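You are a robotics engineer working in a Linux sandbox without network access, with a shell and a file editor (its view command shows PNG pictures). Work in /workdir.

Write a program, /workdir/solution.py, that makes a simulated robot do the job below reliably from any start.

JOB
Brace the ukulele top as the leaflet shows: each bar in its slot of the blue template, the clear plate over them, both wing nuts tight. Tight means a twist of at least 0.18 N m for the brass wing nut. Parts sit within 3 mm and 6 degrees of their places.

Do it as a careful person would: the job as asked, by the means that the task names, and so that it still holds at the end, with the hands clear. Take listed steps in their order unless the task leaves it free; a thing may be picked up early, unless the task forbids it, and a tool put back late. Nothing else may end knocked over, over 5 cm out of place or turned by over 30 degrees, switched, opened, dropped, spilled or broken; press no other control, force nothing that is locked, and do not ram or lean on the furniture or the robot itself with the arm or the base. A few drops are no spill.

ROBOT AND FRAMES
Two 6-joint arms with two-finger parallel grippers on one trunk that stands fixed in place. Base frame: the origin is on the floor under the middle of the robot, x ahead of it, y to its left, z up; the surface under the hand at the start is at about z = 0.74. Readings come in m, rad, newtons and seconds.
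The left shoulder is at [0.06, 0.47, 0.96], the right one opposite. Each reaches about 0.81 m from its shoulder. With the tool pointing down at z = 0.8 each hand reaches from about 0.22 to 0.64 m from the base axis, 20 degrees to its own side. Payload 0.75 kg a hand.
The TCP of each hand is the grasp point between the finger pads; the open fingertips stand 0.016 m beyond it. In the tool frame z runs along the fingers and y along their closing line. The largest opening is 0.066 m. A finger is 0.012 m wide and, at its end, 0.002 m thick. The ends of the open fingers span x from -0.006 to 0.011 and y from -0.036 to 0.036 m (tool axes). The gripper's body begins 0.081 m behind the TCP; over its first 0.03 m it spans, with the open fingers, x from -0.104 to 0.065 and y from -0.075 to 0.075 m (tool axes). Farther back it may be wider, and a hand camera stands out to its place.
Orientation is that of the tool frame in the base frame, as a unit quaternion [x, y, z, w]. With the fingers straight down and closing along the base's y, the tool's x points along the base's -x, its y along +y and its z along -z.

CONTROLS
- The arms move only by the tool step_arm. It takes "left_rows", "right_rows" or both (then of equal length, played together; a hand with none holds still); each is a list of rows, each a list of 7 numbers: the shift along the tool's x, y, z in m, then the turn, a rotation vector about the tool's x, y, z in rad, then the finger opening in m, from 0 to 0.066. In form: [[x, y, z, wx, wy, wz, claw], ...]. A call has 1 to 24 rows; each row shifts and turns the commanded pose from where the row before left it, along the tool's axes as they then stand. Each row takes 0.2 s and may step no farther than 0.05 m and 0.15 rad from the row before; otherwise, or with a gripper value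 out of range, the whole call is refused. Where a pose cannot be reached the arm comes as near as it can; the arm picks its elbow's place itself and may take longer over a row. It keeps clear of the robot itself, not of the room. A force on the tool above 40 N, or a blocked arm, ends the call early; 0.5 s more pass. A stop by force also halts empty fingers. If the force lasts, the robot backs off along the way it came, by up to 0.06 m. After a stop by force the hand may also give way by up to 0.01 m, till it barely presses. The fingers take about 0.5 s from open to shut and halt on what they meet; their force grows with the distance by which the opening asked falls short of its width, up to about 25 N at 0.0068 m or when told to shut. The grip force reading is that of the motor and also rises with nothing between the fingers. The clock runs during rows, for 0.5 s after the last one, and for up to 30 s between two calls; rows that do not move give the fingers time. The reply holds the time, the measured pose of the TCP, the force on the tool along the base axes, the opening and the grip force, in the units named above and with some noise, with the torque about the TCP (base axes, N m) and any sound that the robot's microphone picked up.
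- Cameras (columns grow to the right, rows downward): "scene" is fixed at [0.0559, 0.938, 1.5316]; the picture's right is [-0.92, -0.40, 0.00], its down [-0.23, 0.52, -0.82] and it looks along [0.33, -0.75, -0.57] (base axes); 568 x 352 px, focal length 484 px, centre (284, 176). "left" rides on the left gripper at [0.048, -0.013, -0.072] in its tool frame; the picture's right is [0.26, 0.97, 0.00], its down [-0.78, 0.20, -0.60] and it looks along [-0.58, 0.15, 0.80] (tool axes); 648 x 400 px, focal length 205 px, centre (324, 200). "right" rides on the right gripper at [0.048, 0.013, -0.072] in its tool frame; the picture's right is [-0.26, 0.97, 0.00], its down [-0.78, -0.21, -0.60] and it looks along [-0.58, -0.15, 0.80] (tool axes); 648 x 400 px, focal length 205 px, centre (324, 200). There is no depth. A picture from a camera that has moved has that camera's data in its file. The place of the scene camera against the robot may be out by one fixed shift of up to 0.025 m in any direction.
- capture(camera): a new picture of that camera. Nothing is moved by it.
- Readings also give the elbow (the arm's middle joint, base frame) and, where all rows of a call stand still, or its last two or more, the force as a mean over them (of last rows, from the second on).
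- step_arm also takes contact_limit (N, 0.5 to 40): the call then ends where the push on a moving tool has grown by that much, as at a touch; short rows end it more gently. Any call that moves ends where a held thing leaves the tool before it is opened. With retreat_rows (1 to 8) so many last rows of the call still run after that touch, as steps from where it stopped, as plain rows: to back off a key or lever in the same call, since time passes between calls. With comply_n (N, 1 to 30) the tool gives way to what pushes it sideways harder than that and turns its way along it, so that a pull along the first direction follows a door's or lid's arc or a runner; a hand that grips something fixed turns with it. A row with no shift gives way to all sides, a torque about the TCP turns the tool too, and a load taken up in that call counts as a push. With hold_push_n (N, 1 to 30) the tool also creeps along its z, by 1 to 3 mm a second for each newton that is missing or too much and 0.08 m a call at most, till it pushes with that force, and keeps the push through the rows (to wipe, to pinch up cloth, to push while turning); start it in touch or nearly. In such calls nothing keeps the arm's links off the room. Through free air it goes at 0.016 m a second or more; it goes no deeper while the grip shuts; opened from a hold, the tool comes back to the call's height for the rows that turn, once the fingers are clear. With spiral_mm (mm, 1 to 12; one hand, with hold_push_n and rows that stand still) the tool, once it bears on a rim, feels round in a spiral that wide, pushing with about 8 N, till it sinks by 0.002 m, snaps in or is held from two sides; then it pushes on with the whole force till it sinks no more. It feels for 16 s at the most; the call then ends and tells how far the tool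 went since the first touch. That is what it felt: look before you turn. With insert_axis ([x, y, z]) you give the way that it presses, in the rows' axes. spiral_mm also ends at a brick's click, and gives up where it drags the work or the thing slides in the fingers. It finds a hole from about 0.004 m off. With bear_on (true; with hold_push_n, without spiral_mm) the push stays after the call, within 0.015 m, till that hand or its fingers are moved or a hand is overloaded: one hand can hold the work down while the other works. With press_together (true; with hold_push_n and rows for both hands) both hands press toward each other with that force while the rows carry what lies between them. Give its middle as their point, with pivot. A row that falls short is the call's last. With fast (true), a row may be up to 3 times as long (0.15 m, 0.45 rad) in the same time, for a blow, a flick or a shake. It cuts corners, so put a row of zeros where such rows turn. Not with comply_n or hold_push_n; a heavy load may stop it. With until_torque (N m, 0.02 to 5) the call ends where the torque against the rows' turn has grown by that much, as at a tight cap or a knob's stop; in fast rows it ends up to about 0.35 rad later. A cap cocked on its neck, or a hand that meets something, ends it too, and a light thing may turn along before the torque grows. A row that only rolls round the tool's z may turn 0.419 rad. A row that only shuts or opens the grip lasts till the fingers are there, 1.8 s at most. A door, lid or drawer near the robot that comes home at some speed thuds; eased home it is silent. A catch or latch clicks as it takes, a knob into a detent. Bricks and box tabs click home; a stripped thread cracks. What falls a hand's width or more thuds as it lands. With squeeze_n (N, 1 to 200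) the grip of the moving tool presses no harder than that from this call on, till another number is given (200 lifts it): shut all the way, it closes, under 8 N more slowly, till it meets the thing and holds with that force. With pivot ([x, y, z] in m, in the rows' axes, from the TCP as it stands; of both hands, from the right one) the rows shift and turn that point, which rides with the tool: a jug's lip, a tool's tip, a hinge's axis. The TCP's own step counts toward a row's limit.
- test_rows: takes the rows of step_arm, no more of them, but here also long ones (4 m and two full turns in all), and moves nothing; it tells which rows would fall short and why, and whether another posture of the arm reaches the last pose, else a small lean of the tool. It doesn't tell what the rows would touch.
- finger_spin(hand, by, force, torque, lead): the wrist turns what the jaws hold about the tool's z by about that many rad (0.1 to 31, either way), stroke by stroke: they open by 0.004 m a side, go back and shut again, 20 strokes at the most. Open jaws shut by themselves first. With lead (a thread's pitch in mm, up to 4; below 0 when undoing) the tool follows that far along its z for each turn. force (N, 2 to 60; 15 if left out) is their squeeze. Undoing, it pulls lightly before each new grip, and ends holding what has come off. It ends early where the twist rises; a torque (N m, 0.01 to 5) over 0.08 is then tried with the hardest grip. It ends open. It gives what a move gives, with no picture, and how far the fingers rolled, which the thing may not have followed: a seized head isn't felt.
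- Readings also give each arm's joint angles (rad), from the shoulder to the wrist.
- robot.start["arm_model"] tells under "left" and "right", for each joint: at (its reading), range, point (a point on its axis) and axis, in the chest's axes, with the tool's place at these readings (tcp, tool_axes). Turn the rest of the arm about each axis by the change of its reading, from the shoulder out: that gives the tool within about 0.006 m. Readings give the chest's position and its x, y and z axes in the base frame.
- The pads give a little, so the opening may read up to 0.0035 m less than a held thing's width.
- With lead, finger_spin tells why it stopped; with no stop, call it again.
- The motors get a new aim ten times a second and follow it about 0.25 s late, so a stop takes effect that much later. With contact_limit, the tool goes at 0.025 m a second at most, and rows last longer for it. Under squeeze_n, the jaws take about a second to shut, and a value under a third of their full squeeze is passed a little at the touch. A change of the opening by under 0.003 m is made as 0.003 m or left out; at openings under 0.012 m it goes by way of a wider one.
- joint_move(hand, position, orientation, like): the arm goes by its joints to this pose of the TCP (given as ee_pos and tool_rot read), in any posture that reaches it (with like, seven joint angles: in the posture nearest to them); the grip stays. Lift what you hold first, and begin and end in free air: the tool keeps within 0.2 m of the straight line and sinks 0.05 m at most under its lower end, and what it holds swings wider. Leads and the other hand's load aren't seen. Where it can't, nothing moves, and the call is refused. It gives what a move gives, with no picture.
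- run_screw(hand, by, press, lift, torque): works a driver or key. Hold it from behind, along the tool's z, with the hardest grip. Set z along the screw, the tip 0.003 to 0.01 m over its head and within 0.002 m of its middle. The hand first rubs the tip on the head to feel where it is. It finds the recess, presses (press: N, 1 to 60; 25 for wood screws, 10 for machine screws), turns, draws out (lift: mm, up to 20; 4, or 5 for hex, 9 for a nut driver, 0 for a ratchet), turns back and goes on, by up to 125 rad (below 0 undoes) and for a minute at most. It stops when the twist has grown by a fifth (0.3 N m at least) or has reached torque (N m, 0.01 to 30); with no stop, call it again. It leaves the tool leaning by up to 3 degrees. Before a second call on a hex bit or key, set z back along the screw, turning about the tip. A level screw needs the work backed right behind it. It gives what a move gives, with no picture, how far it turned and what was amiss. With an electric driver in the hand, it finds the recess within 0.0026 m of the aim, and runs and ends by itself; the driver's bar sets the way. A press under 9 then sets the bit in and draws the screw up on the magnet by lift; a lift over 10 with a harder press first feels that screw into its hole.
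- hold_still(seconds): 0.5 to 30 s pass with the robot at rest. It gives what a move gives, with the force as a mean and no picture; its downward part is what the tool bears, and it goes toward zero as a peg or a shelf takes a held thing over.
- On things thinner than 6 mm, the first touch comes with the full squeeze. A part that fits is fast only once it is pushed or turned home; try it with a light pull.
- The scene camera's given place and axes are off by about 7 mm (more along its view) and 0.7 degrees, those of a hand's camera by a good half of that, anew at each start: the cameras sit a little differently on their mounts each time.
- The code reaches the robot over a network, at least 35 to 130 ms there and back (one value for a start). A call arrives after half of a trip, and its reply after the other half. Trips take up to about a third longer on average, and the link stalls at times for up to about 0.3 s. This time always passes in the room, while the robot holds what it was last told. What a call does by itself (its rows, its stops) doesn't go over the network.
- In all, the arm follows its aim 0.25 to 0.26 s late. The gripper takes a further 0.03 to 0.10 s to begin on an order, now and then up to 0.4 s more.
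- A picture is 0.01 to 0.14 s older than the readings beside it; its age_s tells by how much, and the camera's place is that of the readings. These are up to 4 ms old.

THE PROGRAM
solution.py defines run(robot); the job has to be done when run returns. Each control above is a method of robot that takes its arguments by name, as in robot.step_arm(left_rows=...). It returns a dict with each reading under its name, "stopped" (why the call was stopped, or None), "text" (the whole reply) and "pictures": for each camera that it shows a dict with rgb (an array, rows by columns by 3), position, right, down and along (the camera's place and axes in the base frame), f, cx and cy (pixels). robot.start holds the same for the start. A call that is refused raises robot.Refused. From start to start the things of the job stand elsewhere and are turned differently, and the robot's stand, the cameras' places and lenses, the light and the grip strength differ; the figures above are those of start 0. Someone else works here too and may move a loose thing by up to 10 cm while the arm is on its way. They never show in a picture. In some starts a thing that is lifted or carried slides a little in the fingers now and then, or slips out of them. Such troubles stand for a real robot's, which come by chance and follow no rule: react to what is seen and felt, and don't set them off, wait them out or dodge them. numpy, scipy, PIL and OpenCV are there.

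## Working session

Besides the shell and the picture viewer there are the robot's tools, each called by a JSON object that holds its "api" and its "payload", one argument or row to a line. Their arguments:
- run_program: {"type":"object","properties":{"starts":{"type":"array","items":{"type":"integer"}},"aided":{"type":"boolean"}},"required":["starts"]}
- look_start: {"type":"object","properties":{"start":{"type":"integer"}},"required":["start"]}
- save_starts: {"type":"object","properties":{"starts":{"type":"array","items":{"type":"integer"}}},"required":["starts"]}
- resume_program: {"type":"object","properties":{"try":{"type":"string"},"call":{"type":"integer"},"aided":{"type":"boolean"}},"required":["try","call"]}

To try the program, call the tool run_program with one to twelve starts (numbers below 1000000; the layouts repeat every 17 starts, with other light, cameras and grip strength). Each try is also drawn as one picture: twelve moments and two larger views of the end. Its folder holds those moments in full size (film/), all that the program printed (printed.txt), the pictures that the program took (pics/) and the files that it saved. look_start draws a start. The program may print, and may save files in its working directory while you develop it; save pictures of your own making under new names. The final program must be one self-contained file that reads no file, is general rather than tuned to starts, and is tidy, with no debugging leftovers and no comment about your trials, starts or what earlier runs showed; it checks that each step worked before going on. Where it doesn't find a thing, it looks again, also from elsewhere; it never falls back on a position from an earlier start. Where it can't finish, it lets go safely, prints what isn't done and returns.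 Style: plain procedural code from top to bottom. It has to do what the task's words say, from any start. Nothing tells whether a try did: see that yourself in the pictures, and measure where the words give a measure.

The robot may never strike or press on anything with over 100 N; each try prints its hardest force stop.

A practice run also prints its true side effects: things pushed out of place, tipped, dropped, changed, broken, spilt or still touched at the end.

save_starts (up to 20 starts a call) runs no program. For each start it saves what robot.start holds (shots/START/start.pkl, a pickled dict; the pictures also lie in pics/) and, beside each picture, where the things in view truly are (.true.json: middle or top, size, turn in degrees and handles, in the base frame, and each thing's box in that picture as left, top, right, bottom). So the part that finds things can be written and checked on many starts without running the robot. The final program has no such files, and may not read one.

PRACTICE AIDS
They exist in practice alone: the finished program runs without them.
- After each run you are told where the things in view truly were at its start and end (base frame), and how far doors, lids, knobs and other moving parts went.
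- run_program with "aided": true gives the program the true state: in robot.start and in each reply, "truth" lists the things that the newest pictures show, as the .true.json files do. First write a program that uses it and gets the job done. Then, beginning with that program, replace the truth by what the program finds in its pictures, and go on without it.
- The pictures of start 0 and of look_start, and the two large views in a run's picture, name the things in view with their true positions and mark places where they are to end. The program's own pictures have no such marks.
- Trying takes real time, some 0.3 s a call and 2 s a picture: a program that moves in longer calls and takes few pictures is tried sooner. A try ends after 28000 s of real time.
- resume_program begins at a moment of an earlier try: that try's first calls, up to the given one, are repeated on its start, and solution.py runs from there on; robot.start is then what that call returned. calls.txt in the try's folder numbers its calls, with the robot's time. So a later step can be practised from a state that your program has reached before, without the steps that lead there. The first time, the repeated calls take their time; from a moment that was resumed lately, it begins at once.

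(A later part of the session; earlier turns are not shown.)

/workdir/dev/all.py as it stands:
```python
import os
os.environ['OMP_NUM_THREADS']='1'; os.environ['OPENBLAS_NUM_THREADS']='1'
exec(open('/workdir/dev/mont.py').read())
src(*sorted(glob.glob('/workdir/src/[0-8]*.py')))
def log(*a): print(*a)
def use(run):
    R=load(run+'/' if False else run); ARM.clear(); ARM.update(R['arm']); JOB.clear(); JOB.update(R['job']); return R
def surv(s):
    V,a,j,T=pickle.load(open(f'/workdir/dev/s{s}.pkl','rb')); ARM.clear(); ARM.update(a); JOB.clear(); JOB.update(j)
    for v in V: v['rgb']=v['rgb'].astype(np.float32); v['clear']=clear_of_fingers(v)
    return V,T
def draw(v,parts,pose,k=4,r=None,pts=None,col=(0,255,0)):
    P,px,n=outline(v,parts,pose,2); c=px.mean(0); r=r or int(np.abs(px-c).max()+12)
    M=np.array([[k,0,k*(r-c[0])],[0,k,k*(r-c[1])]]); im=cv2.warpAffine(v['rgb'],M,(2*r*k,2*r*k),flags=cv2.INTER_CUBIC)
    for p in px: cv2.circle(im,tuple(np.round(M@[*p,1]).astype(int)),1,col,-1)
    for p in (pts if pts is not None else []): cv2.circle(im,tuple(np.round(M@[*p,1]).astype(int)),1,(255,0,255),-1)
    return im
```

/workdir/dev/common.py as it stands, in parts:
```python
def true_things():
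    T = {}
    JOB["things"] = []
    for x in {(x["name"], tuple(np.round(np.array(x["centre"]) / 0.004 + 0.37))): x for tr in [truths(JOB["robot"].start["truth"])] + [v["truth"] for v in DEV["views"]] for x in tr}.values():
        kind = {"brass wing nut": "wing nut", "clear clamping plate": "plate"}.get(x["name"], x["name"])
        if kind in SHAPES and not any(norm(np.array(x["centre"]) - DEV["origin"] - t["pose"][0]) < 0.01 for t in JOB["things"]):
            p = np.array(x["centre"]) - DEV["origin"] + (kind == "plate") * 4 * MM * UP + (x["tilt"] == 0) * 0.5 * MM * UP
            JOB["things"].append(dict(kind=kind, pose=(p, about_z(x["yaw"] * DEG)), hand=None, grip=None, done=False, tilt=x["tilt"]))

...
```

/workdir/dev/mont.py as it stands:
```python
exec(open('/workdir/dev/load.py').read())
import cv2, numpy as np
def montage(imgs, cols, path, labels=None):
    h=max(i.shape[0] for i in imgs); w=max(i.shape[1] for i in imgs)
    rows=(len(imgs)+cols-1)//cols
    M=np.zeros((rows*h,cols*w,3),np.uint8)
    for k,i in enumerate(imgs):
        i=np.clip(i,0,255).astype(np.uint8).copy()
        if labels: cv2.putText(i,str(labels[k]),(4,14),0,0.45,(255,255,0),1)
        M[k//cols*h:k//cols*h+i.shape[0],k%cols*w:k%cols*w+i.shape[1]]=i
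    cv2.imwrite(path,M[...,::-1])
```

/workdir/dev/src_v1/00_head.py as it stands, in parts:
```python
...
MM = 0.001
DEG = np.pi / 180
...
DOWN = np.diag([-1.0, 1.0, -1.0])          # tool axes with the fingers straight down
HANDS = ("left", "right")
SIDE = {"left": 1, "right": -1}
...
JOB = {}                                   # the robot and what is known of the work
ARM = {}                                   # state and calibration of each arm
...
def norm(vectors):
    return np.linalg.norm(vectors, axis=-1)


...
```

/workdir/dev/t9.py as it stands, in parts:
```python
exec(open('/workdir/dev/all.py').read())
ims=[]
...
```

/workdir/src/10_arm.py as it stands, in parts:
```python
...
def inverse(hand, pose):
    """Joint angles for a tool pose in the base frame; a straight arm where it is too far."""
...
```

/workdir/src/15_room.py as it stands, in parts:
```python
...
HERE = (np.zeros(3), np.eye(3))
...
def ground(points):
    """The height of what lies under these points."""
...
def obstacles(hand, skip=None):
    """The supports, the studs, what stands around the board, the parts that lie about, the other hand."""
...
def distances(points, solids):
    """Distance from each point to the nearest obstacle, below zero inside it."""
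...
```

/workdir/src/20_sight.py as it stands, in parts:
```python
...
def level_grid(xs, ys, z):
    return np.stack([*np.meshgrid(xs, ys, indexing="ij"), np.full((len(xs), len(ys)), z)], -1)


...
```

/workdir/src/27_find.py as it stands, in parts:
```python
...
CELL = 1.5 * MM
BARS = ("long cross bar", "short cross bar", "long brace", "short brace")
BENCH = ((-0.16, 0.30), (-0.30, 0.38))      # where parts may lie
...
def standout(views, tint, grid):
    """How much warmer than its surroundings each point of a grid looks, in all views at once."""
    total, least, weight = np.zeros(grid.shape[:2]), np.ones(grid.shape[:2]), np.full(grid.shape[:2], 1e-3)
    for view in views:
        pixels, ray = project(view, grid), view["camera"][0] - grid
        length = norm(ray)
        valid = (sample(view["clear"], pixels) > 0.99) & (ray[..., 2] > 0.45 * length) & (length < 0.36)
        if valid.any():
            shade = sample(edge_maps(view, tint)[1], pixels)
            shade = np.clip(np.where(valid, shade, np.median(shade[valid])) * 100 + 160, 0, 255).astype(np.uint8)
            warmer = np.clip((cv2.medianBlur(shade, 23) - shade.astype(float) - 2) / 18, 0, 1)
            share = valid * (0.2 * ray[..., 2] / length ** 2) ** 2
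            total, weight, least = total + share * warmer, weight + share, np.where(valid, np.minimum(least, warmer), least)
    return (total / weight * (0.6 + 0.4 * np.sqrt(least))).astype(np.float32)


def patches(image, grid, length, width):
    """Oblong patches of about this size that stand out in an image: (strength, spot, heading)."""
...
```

View /workdir/v/a.png

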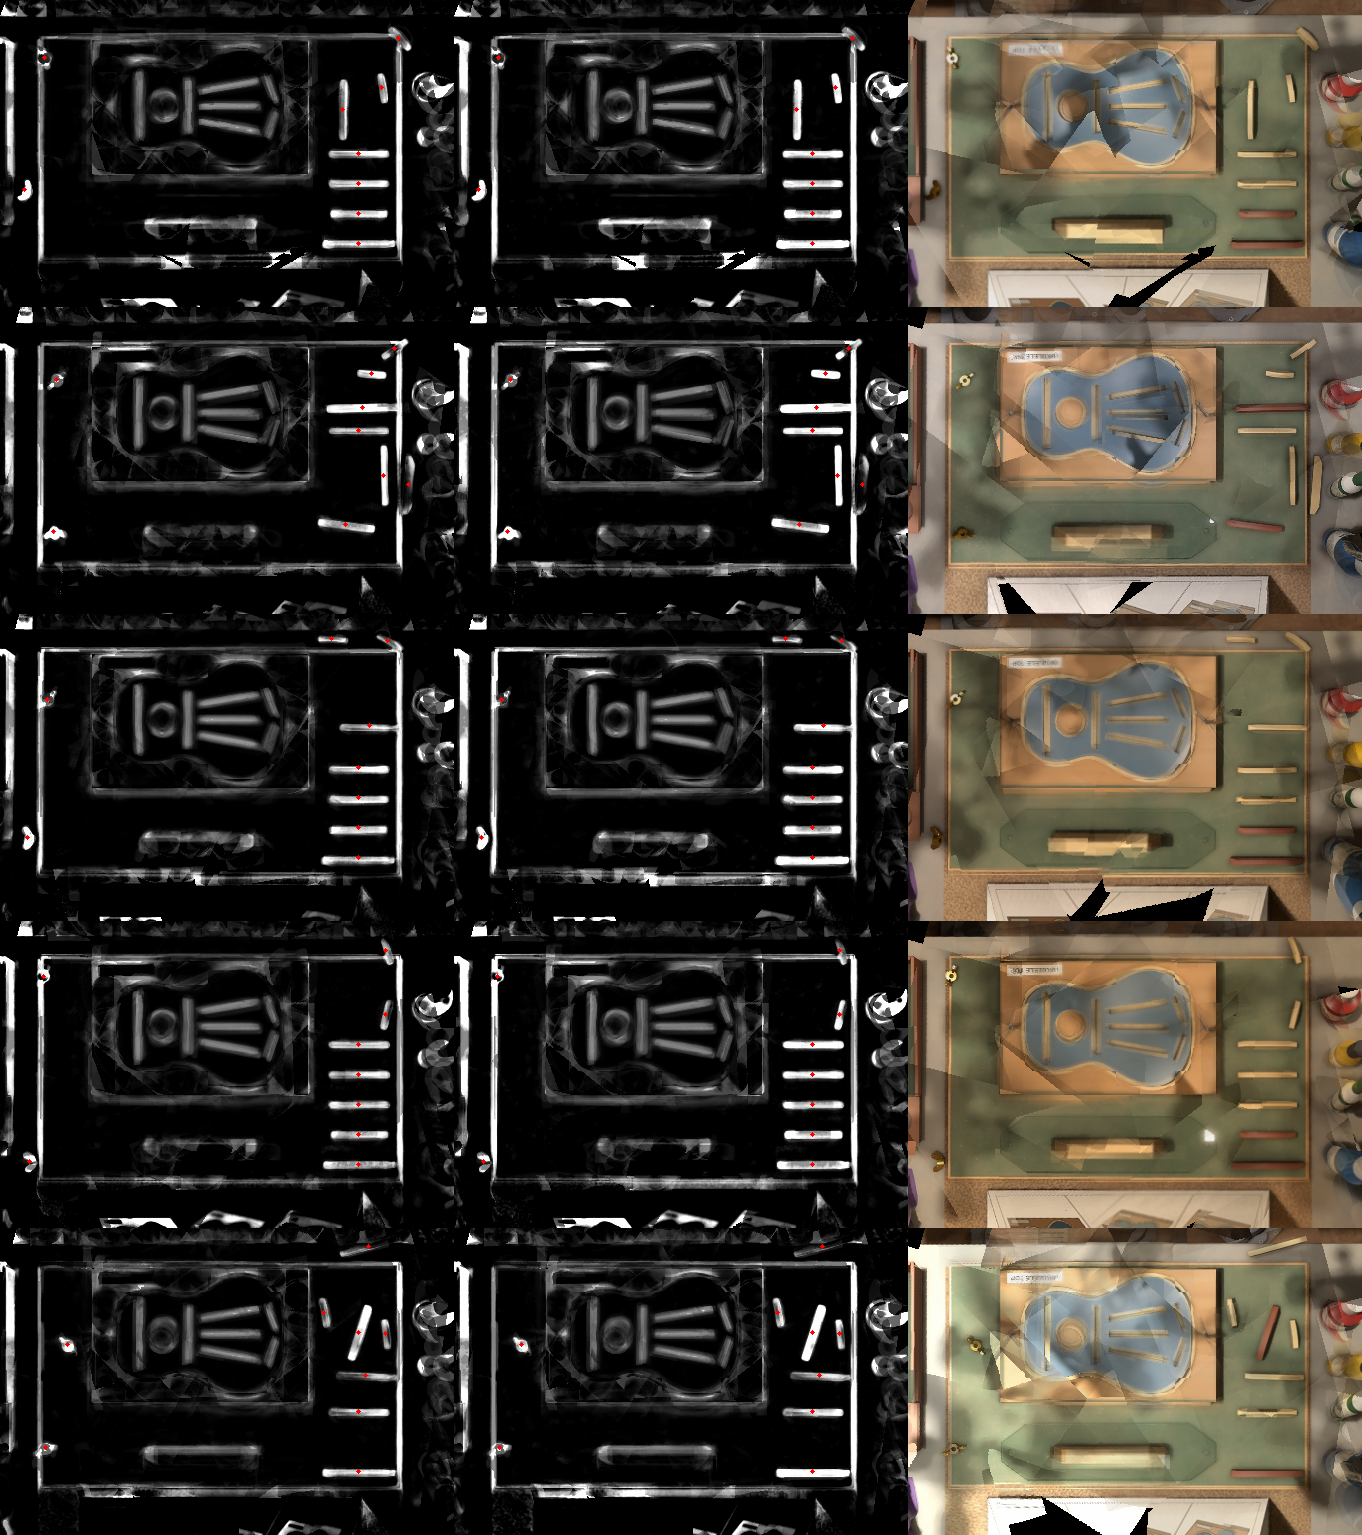

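```bash
cd /workdir && python3 - <<'E'
p='src/27_find.py'; s=open(p).read()
s=s.replace("- 2) / 18, 0, 1)","- 2) / 12, 0, 1)")
s=s.replace('''    return (total / weight * (0.6 + 0.4 * np.sqrt(least))).astype(np.float32)
''','''    image = total / weight * (0.6 + 0.4 * np.sqrt(least))
    rims = np.maximum(np.percentile(image, 45, axis=0)[None], np.percentile(image, 55, axis=1)[:, None])
    return ndimage.grey_closing(np.maximum(image - 1.2 * rims, 0), 4).astype(np.float32)
''')
open(p,'w').write(s)
E
cat > dev/t8.py <<'E'
exec(open('/workdir/dev/all.py').read())
ims=[]
for s in (1,2,4,5,6,7,8,9,11,13,14,16):
    V,T=surv(s); JOB['things']=[]; JOB['place']=HERE; t=time.time()
    grid=level_grid(np.arange(*BENCH[0],CELL),np.arange(*BENCH[1],CELL),0.0); g=ground(grid); grid[...,2]=g+6*MM
    for h in HANDS: ARM[h]['q']=inverse(h,(np.array([0.27,0.44*SIDE[h],1.0]),DOWN))
    free=(distances(grid.reshape(-1,3),obstacles('left')).reshape(g.shape)>2*MM)*(g<0.02)
    m=standout(V,(-1,0.2,0.8),grid)*free; t1=time.time(); ims.append(np.dstack([m*255]*3))
    C={L:sorted(patches(m,grid,L*MM,(12 if L==26 else 9)*MM),key=lambda c:-c[0]) for L in (26,42,86,108)}
    out=[]
    for x in T:
        L={'long cross bar':108,'short cross bar':86,'long brace':86,'short brace':42,'brass wing nut':26}.get(x['name'])
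        if not L: continue
        d=[norm(c[1][:2]-x['p'][:2]) for c in C[L]]; i=int(np.argmin(d)); c=C[L][i]
        if i>3 or d[i]>0.004: out.append(f"{L}:#{i} {c[0]:.2f} {d[i]*1000:.0f}mm {(c[2]/DEG-x['yaw']+90)%180-90:.0f}"+('*' if x['tilt'] else ''))
    print(s,[len(c) for c in C.values()],round(t1-t,1),round(time.time()-t1,1),' | '.join(out))
montage(ims,4,'/workdir/v/a.png')
E
python3 dev/t8.py
```

```text
1 [46, 40, 62, 72] 2.1 3.1 42:#24 0.32 1mm 4* | 26:#24 0.44 4mm -15
2 [44, 45, 67, 58] 1.7 3.1 86:#8 0.35 4mm 4* | 42:#17 0.39 3mm -6 | 26:#11 0.55 1mm 12
4 [51, 55, 78, 57] 1.7 3.0 86:#4 0.53 1mm 1 | 86:#8 0.40 5mm 4 | 42:#8 0.60 2mm -6
5 [44, 48, 67, 92] 1.7 3.1 42:#14 0.50 3mm -3* | 42:#17 0.48 0mm -1
6 [53, 48, 113, 125] 1.7 3.0 86:#4 0.57 3mm 0* | 86:#5 0.51 1mm 1
7 [63, 49, 68, 68] 1.7 3.0 86:#4 0.57 1mm 2 | 86:#11 0.27 4mm -3* | 42:#4 0.65 3mm 1 | 26:#11 0.52 4mm -22
8 [50, 51, 63, 64] 1.7 3.0 86:#4 0.59 1mm 0 | 42:#27 0.42 3mm 7 | 26:#13 0.59 3mm -8*
9 [53, 48, 58, 77] 1.7 3.0 108:#0 0.93 5mm 0 | 86:#2 0.82 4mm 0 | 42:#17 0.34 3mm 8* | 42:#5 0.62 2mm -4 | 26:#21 0.36 3mm 8
11 [47, 62, 60, 53] 1.6 3.0 86:#5 0.56 2mm 0 | 42:#17 0.36 2mm 4* | 26:#10 0.60 5mm -25
13 [36, 42, 49, 47] 1.7 3.0 86:#8 0.44 5mm 1 | 42:#7 0.67 2mm -1
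14 [54, 64, 60, 48] 1.7 3.0 42:#14 0.49 2mm -7* | 26:#6 0.62 3mm -6* | 26:#11 0.56 4mm 21
16 [48, 44, 60, 69] 1.7 3.0 86:#4 0.60 1mm 2 | 26:#19 0.44 5mm -35
```

View /workdir/v/a.png

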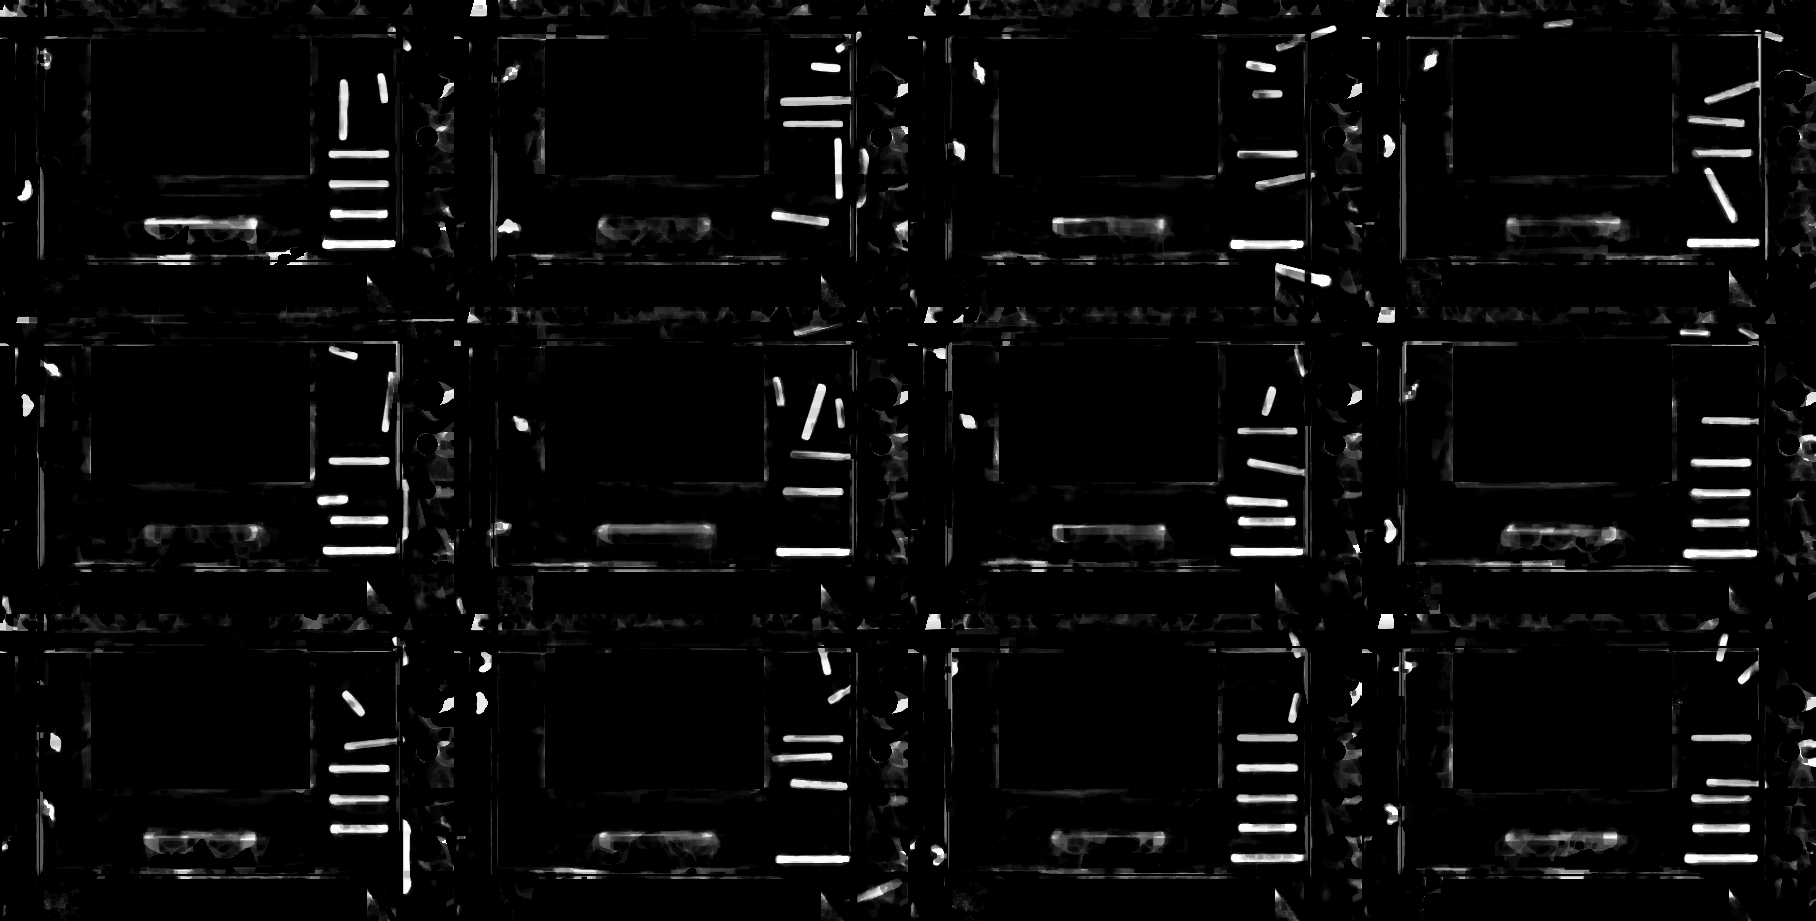

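```bash
cd /workdir && ls -la . src dev && wc -l src/*.py && cat build.sh
```

```text
.:
total 116
drwxr-xr-x 10 agent agent  4096 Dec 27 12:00 .
drwxr-xr-x 22 root  root   4096 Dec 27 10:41 ..
drwxr-xr-x  2 agent agent  4096 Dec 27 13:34 __pycache__
-rwxr-xr-x  1 agent agent   454 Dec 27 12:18 build.sh
drwxr-xr-x  3 agent agent  4096 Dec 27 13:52 dev
drwxr-xr-x  2 agent agent  4096 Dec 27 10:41 pics
drwxr-xr-x 48 agent agent  4096 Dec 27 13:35 runs
drwxr-xr-x 29 agent agent  4096 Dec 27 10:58 shots
-rw-r--r--  1 agent agent 68893 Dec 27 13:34 solution.py
drwxr-xr-x  2 agent agent  4096 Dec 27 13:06 src
drwxr-xr-x  3 agent agent  4096 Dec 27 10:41 start0
drwxr-xr-x  2 agent agent  4096 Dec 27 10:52 v

dev:
total 280420
drwxr-xr-x  3 agent agent     4096 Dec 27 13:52 .
drwxr-xr-x 10 agent agent     4096 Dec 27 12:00 ..
-rw-r--r--  1 agent agent     1032 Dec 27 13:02 all.py
-rw-r--r--  1 agent agent     6128 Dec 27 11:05 ba.py
-rw-r--r--  1 agent agent     1775 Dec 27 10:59 base0.py
-rw-r--r--  1 agent agent     2523 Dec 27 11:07 cal.py
-rw-r--r--  1 agent agent     2182 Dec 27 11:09 cal2.py
-rw-r--r--  1 agent agent   203396 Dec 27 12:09 cal3.pkl
-rw-r--r--  1 agent agent     1202 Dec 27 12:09 cal3.py
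-rw-r--r--  1 agent agent     2579 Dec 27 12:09 cal4.py
-rw-r--r--  1 agent agent      760 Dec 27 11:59 chk.py
-rw-r--r--  1 agent agent     3056 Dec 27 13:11 common.py
-rw-r--r--  1 agent agent      763 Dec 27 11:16 ctl.py
-rw-r--r--  1 agent agent     4001 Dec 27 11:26 exp1.py
-rw-r--r--  1 agent agent     1069 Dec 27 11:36 exp2.py
-rw-r--r--  1 agent agent     1167 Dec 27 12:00 exp3.py
-rw-r--r--  1 agent agent     1031 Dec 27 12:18 exp4.py
-rw-r--r--  1 agent agent      913 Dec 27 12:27 exp5.py
-rw-r--r--  1 agent agent     3150 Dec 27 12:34 exp6.py
-rw-r--r--  1 agent agent     2027 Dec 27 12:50 exp7.py
-rw-r--r--  1 agent agent    10145 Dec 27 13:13 exp8.py
-rw-r--r--  1 agent agent     2607 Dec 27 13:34 exp9.py
-rw-r--r--  1 agent agent     3935 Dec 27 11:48 fing.py
-rw-r--r--  1 agent agent      956 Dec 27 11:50 fix8.py
-rw-r--r--  1 agent agent     3729 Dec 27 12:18 hook.py
-rw-r--r--  1 agent agent      495 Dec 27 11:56 j9.py
-rw-r--r--  1 agent agent     1011 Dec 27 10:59 kin.py
-rw-r--r--  1 agent agent     1028 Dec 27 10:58 layouts.py
-rw-r--r--  1 agent agent      502 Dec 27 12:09 load.py
-rw-r--r--  1 agent agent      523 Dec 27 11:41 mont.py
-rw-r--r--  1 agent agent     9461 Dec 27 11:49 mounts.pkl
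-rw-r--r--  1 agent agent      475 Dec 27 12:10 ortho.py
-rw-r--r--  1 agent agent     1215 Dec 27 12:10 recal.py
-rw-r--r--  1 agent agent 20256869 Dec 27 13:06 s1.pkl
-rw-r--r--  1 agent agent 20256869 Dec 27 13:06 s11.pkl
-rw-r--r--  1 agent agent 20256850 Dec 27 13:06 s13.pkl
-rw-r--r--  1 agent agent 20256869 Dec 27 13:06 s14.pkl
-rw-r--r--  1 agent agent 20256869 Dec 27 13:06 s16.pkl
-rw-r--r--  1 agent agent 20256869 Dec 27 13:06 s2.pkl
-rw-r--r--  1 agent agent 20256869 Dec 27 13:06 s4.pkl
-rw-r--r--  1 agent agent 20256869 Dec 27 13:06 s5.pkl
-rw-r--r--  1 agent agent 20256869 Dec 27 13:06 s6.pkl
-rw-r--r--  1 agent agent 20256869 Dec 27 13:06 s7.pkl
-rw-r--r--  1 agent agent 20256869 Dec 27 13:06 s8.pkl
-rw-r--r--  1 agent agent 20256869 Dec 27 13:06 s9.pkl
-rw-r--r--  1 agent agent     1456 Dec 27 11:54 sh2.py
-rw-r--r--  1 agent agent     3228 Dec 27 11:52 shapes.py
drwxr-xr-x  2 agent agent     4096 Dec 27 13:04 src_v1
-rw-r--r--  1 agent agent     1085 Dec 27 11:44 stiff.py
-rw-r--r--  1 agent agent      621 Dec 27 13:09 t1.py
-rw-r--r--  1 agent agent      570 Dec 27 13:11 t2.py
-rw-r--r--  1 agent agent      508 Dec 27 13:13 t3.py
-rw-r--r--  1 agent agent      520 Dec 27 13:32 t4.py
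-rw-r--r--  1 agent agent     1508 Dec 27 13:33 t5.py
-rw-r--r--  1 agent agent      707 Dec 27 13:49 t6.py
-rw-r--r--  1 agent agent     1581 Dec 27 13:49 t7.py
-rw-r--r--  1 agent agent     1176 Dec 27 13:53 t8.py
-rw-r--r--  1 agent agent      935 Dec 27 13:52 t9.py
-rw-r--r--  1 agent agent     1921 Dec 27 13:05 t_edges.py
-rw-r--r--  1 agent agent      303 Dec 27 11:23 tmp_fingers.py
-rw-r--r--  1 agent agent     1946 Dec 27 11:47 tri.py
-rw-r--r--  1 agent agent      708 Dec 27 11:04 util.py
-rw-r--r--  1 agent agent 43615136 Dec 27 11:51 v8.pkl

src:
total 76
drwxr-xr-x  2 agent agent  4096 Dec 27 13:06 .
drwxr-xr-x 10 agent agent  4096 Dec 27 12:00 ..
-rw-r--r--  1 agent agent  2196 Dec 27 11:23 00_head.py
-rw-r--r--  1 agent agent  7764 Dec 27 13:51 10_arm.py
-rw-r--r--  1 agent agent  3320 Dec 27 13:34 12_parts.py
-rw-r--r--  1 agent agent  5892 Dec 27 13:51 15_room.py
-rw-r--r--  1 agent agent 12792 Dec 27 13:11 20_sight.py
-rw-r--r--  1 agent agent  7910 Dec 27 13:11 25_shape.py
-rw-r--r--  1 agent agent  4652 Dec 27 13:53 27_find.py
-rw-r--r--  1 agent agent  3246 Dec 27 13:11 30_grasp.py
-rw-r--r--  1 agent agent  5074 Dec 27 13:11 80_setup.py
   83 src/00_head.py
  182 src/10_arm.py
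   71 src/12_parts.py
  124 src/15_room.py
  249 src/20_sight.py
  141 src/25_shape.py
   82 src/27_find.py
   64 src/30_grasp.py
  101 src/80_setup.py
 1097 total
#!/bin/sh
# usage: [FROM=run:call] build.sh main.py  (dev build with hooks)
cd /workdir && cat src/[0-8]*.py "$@" dev/hook.py > solution.py
python3 - >> solution.py <<'P'
import os,pickle,base64,zlib
f=os.environ.get('FROM'); s=''
if f:
    r,n=f.split(':'); s=base64.b64encode(zlib.compress(pickle.load(open(f'/workdir/runs/{r}/rec.pkl','rb'))['marks'][int(n)])).decode()
print(f'STATE = "{s}"')
P
python3 -m py_compile solution.py && wc -l solution.py
```

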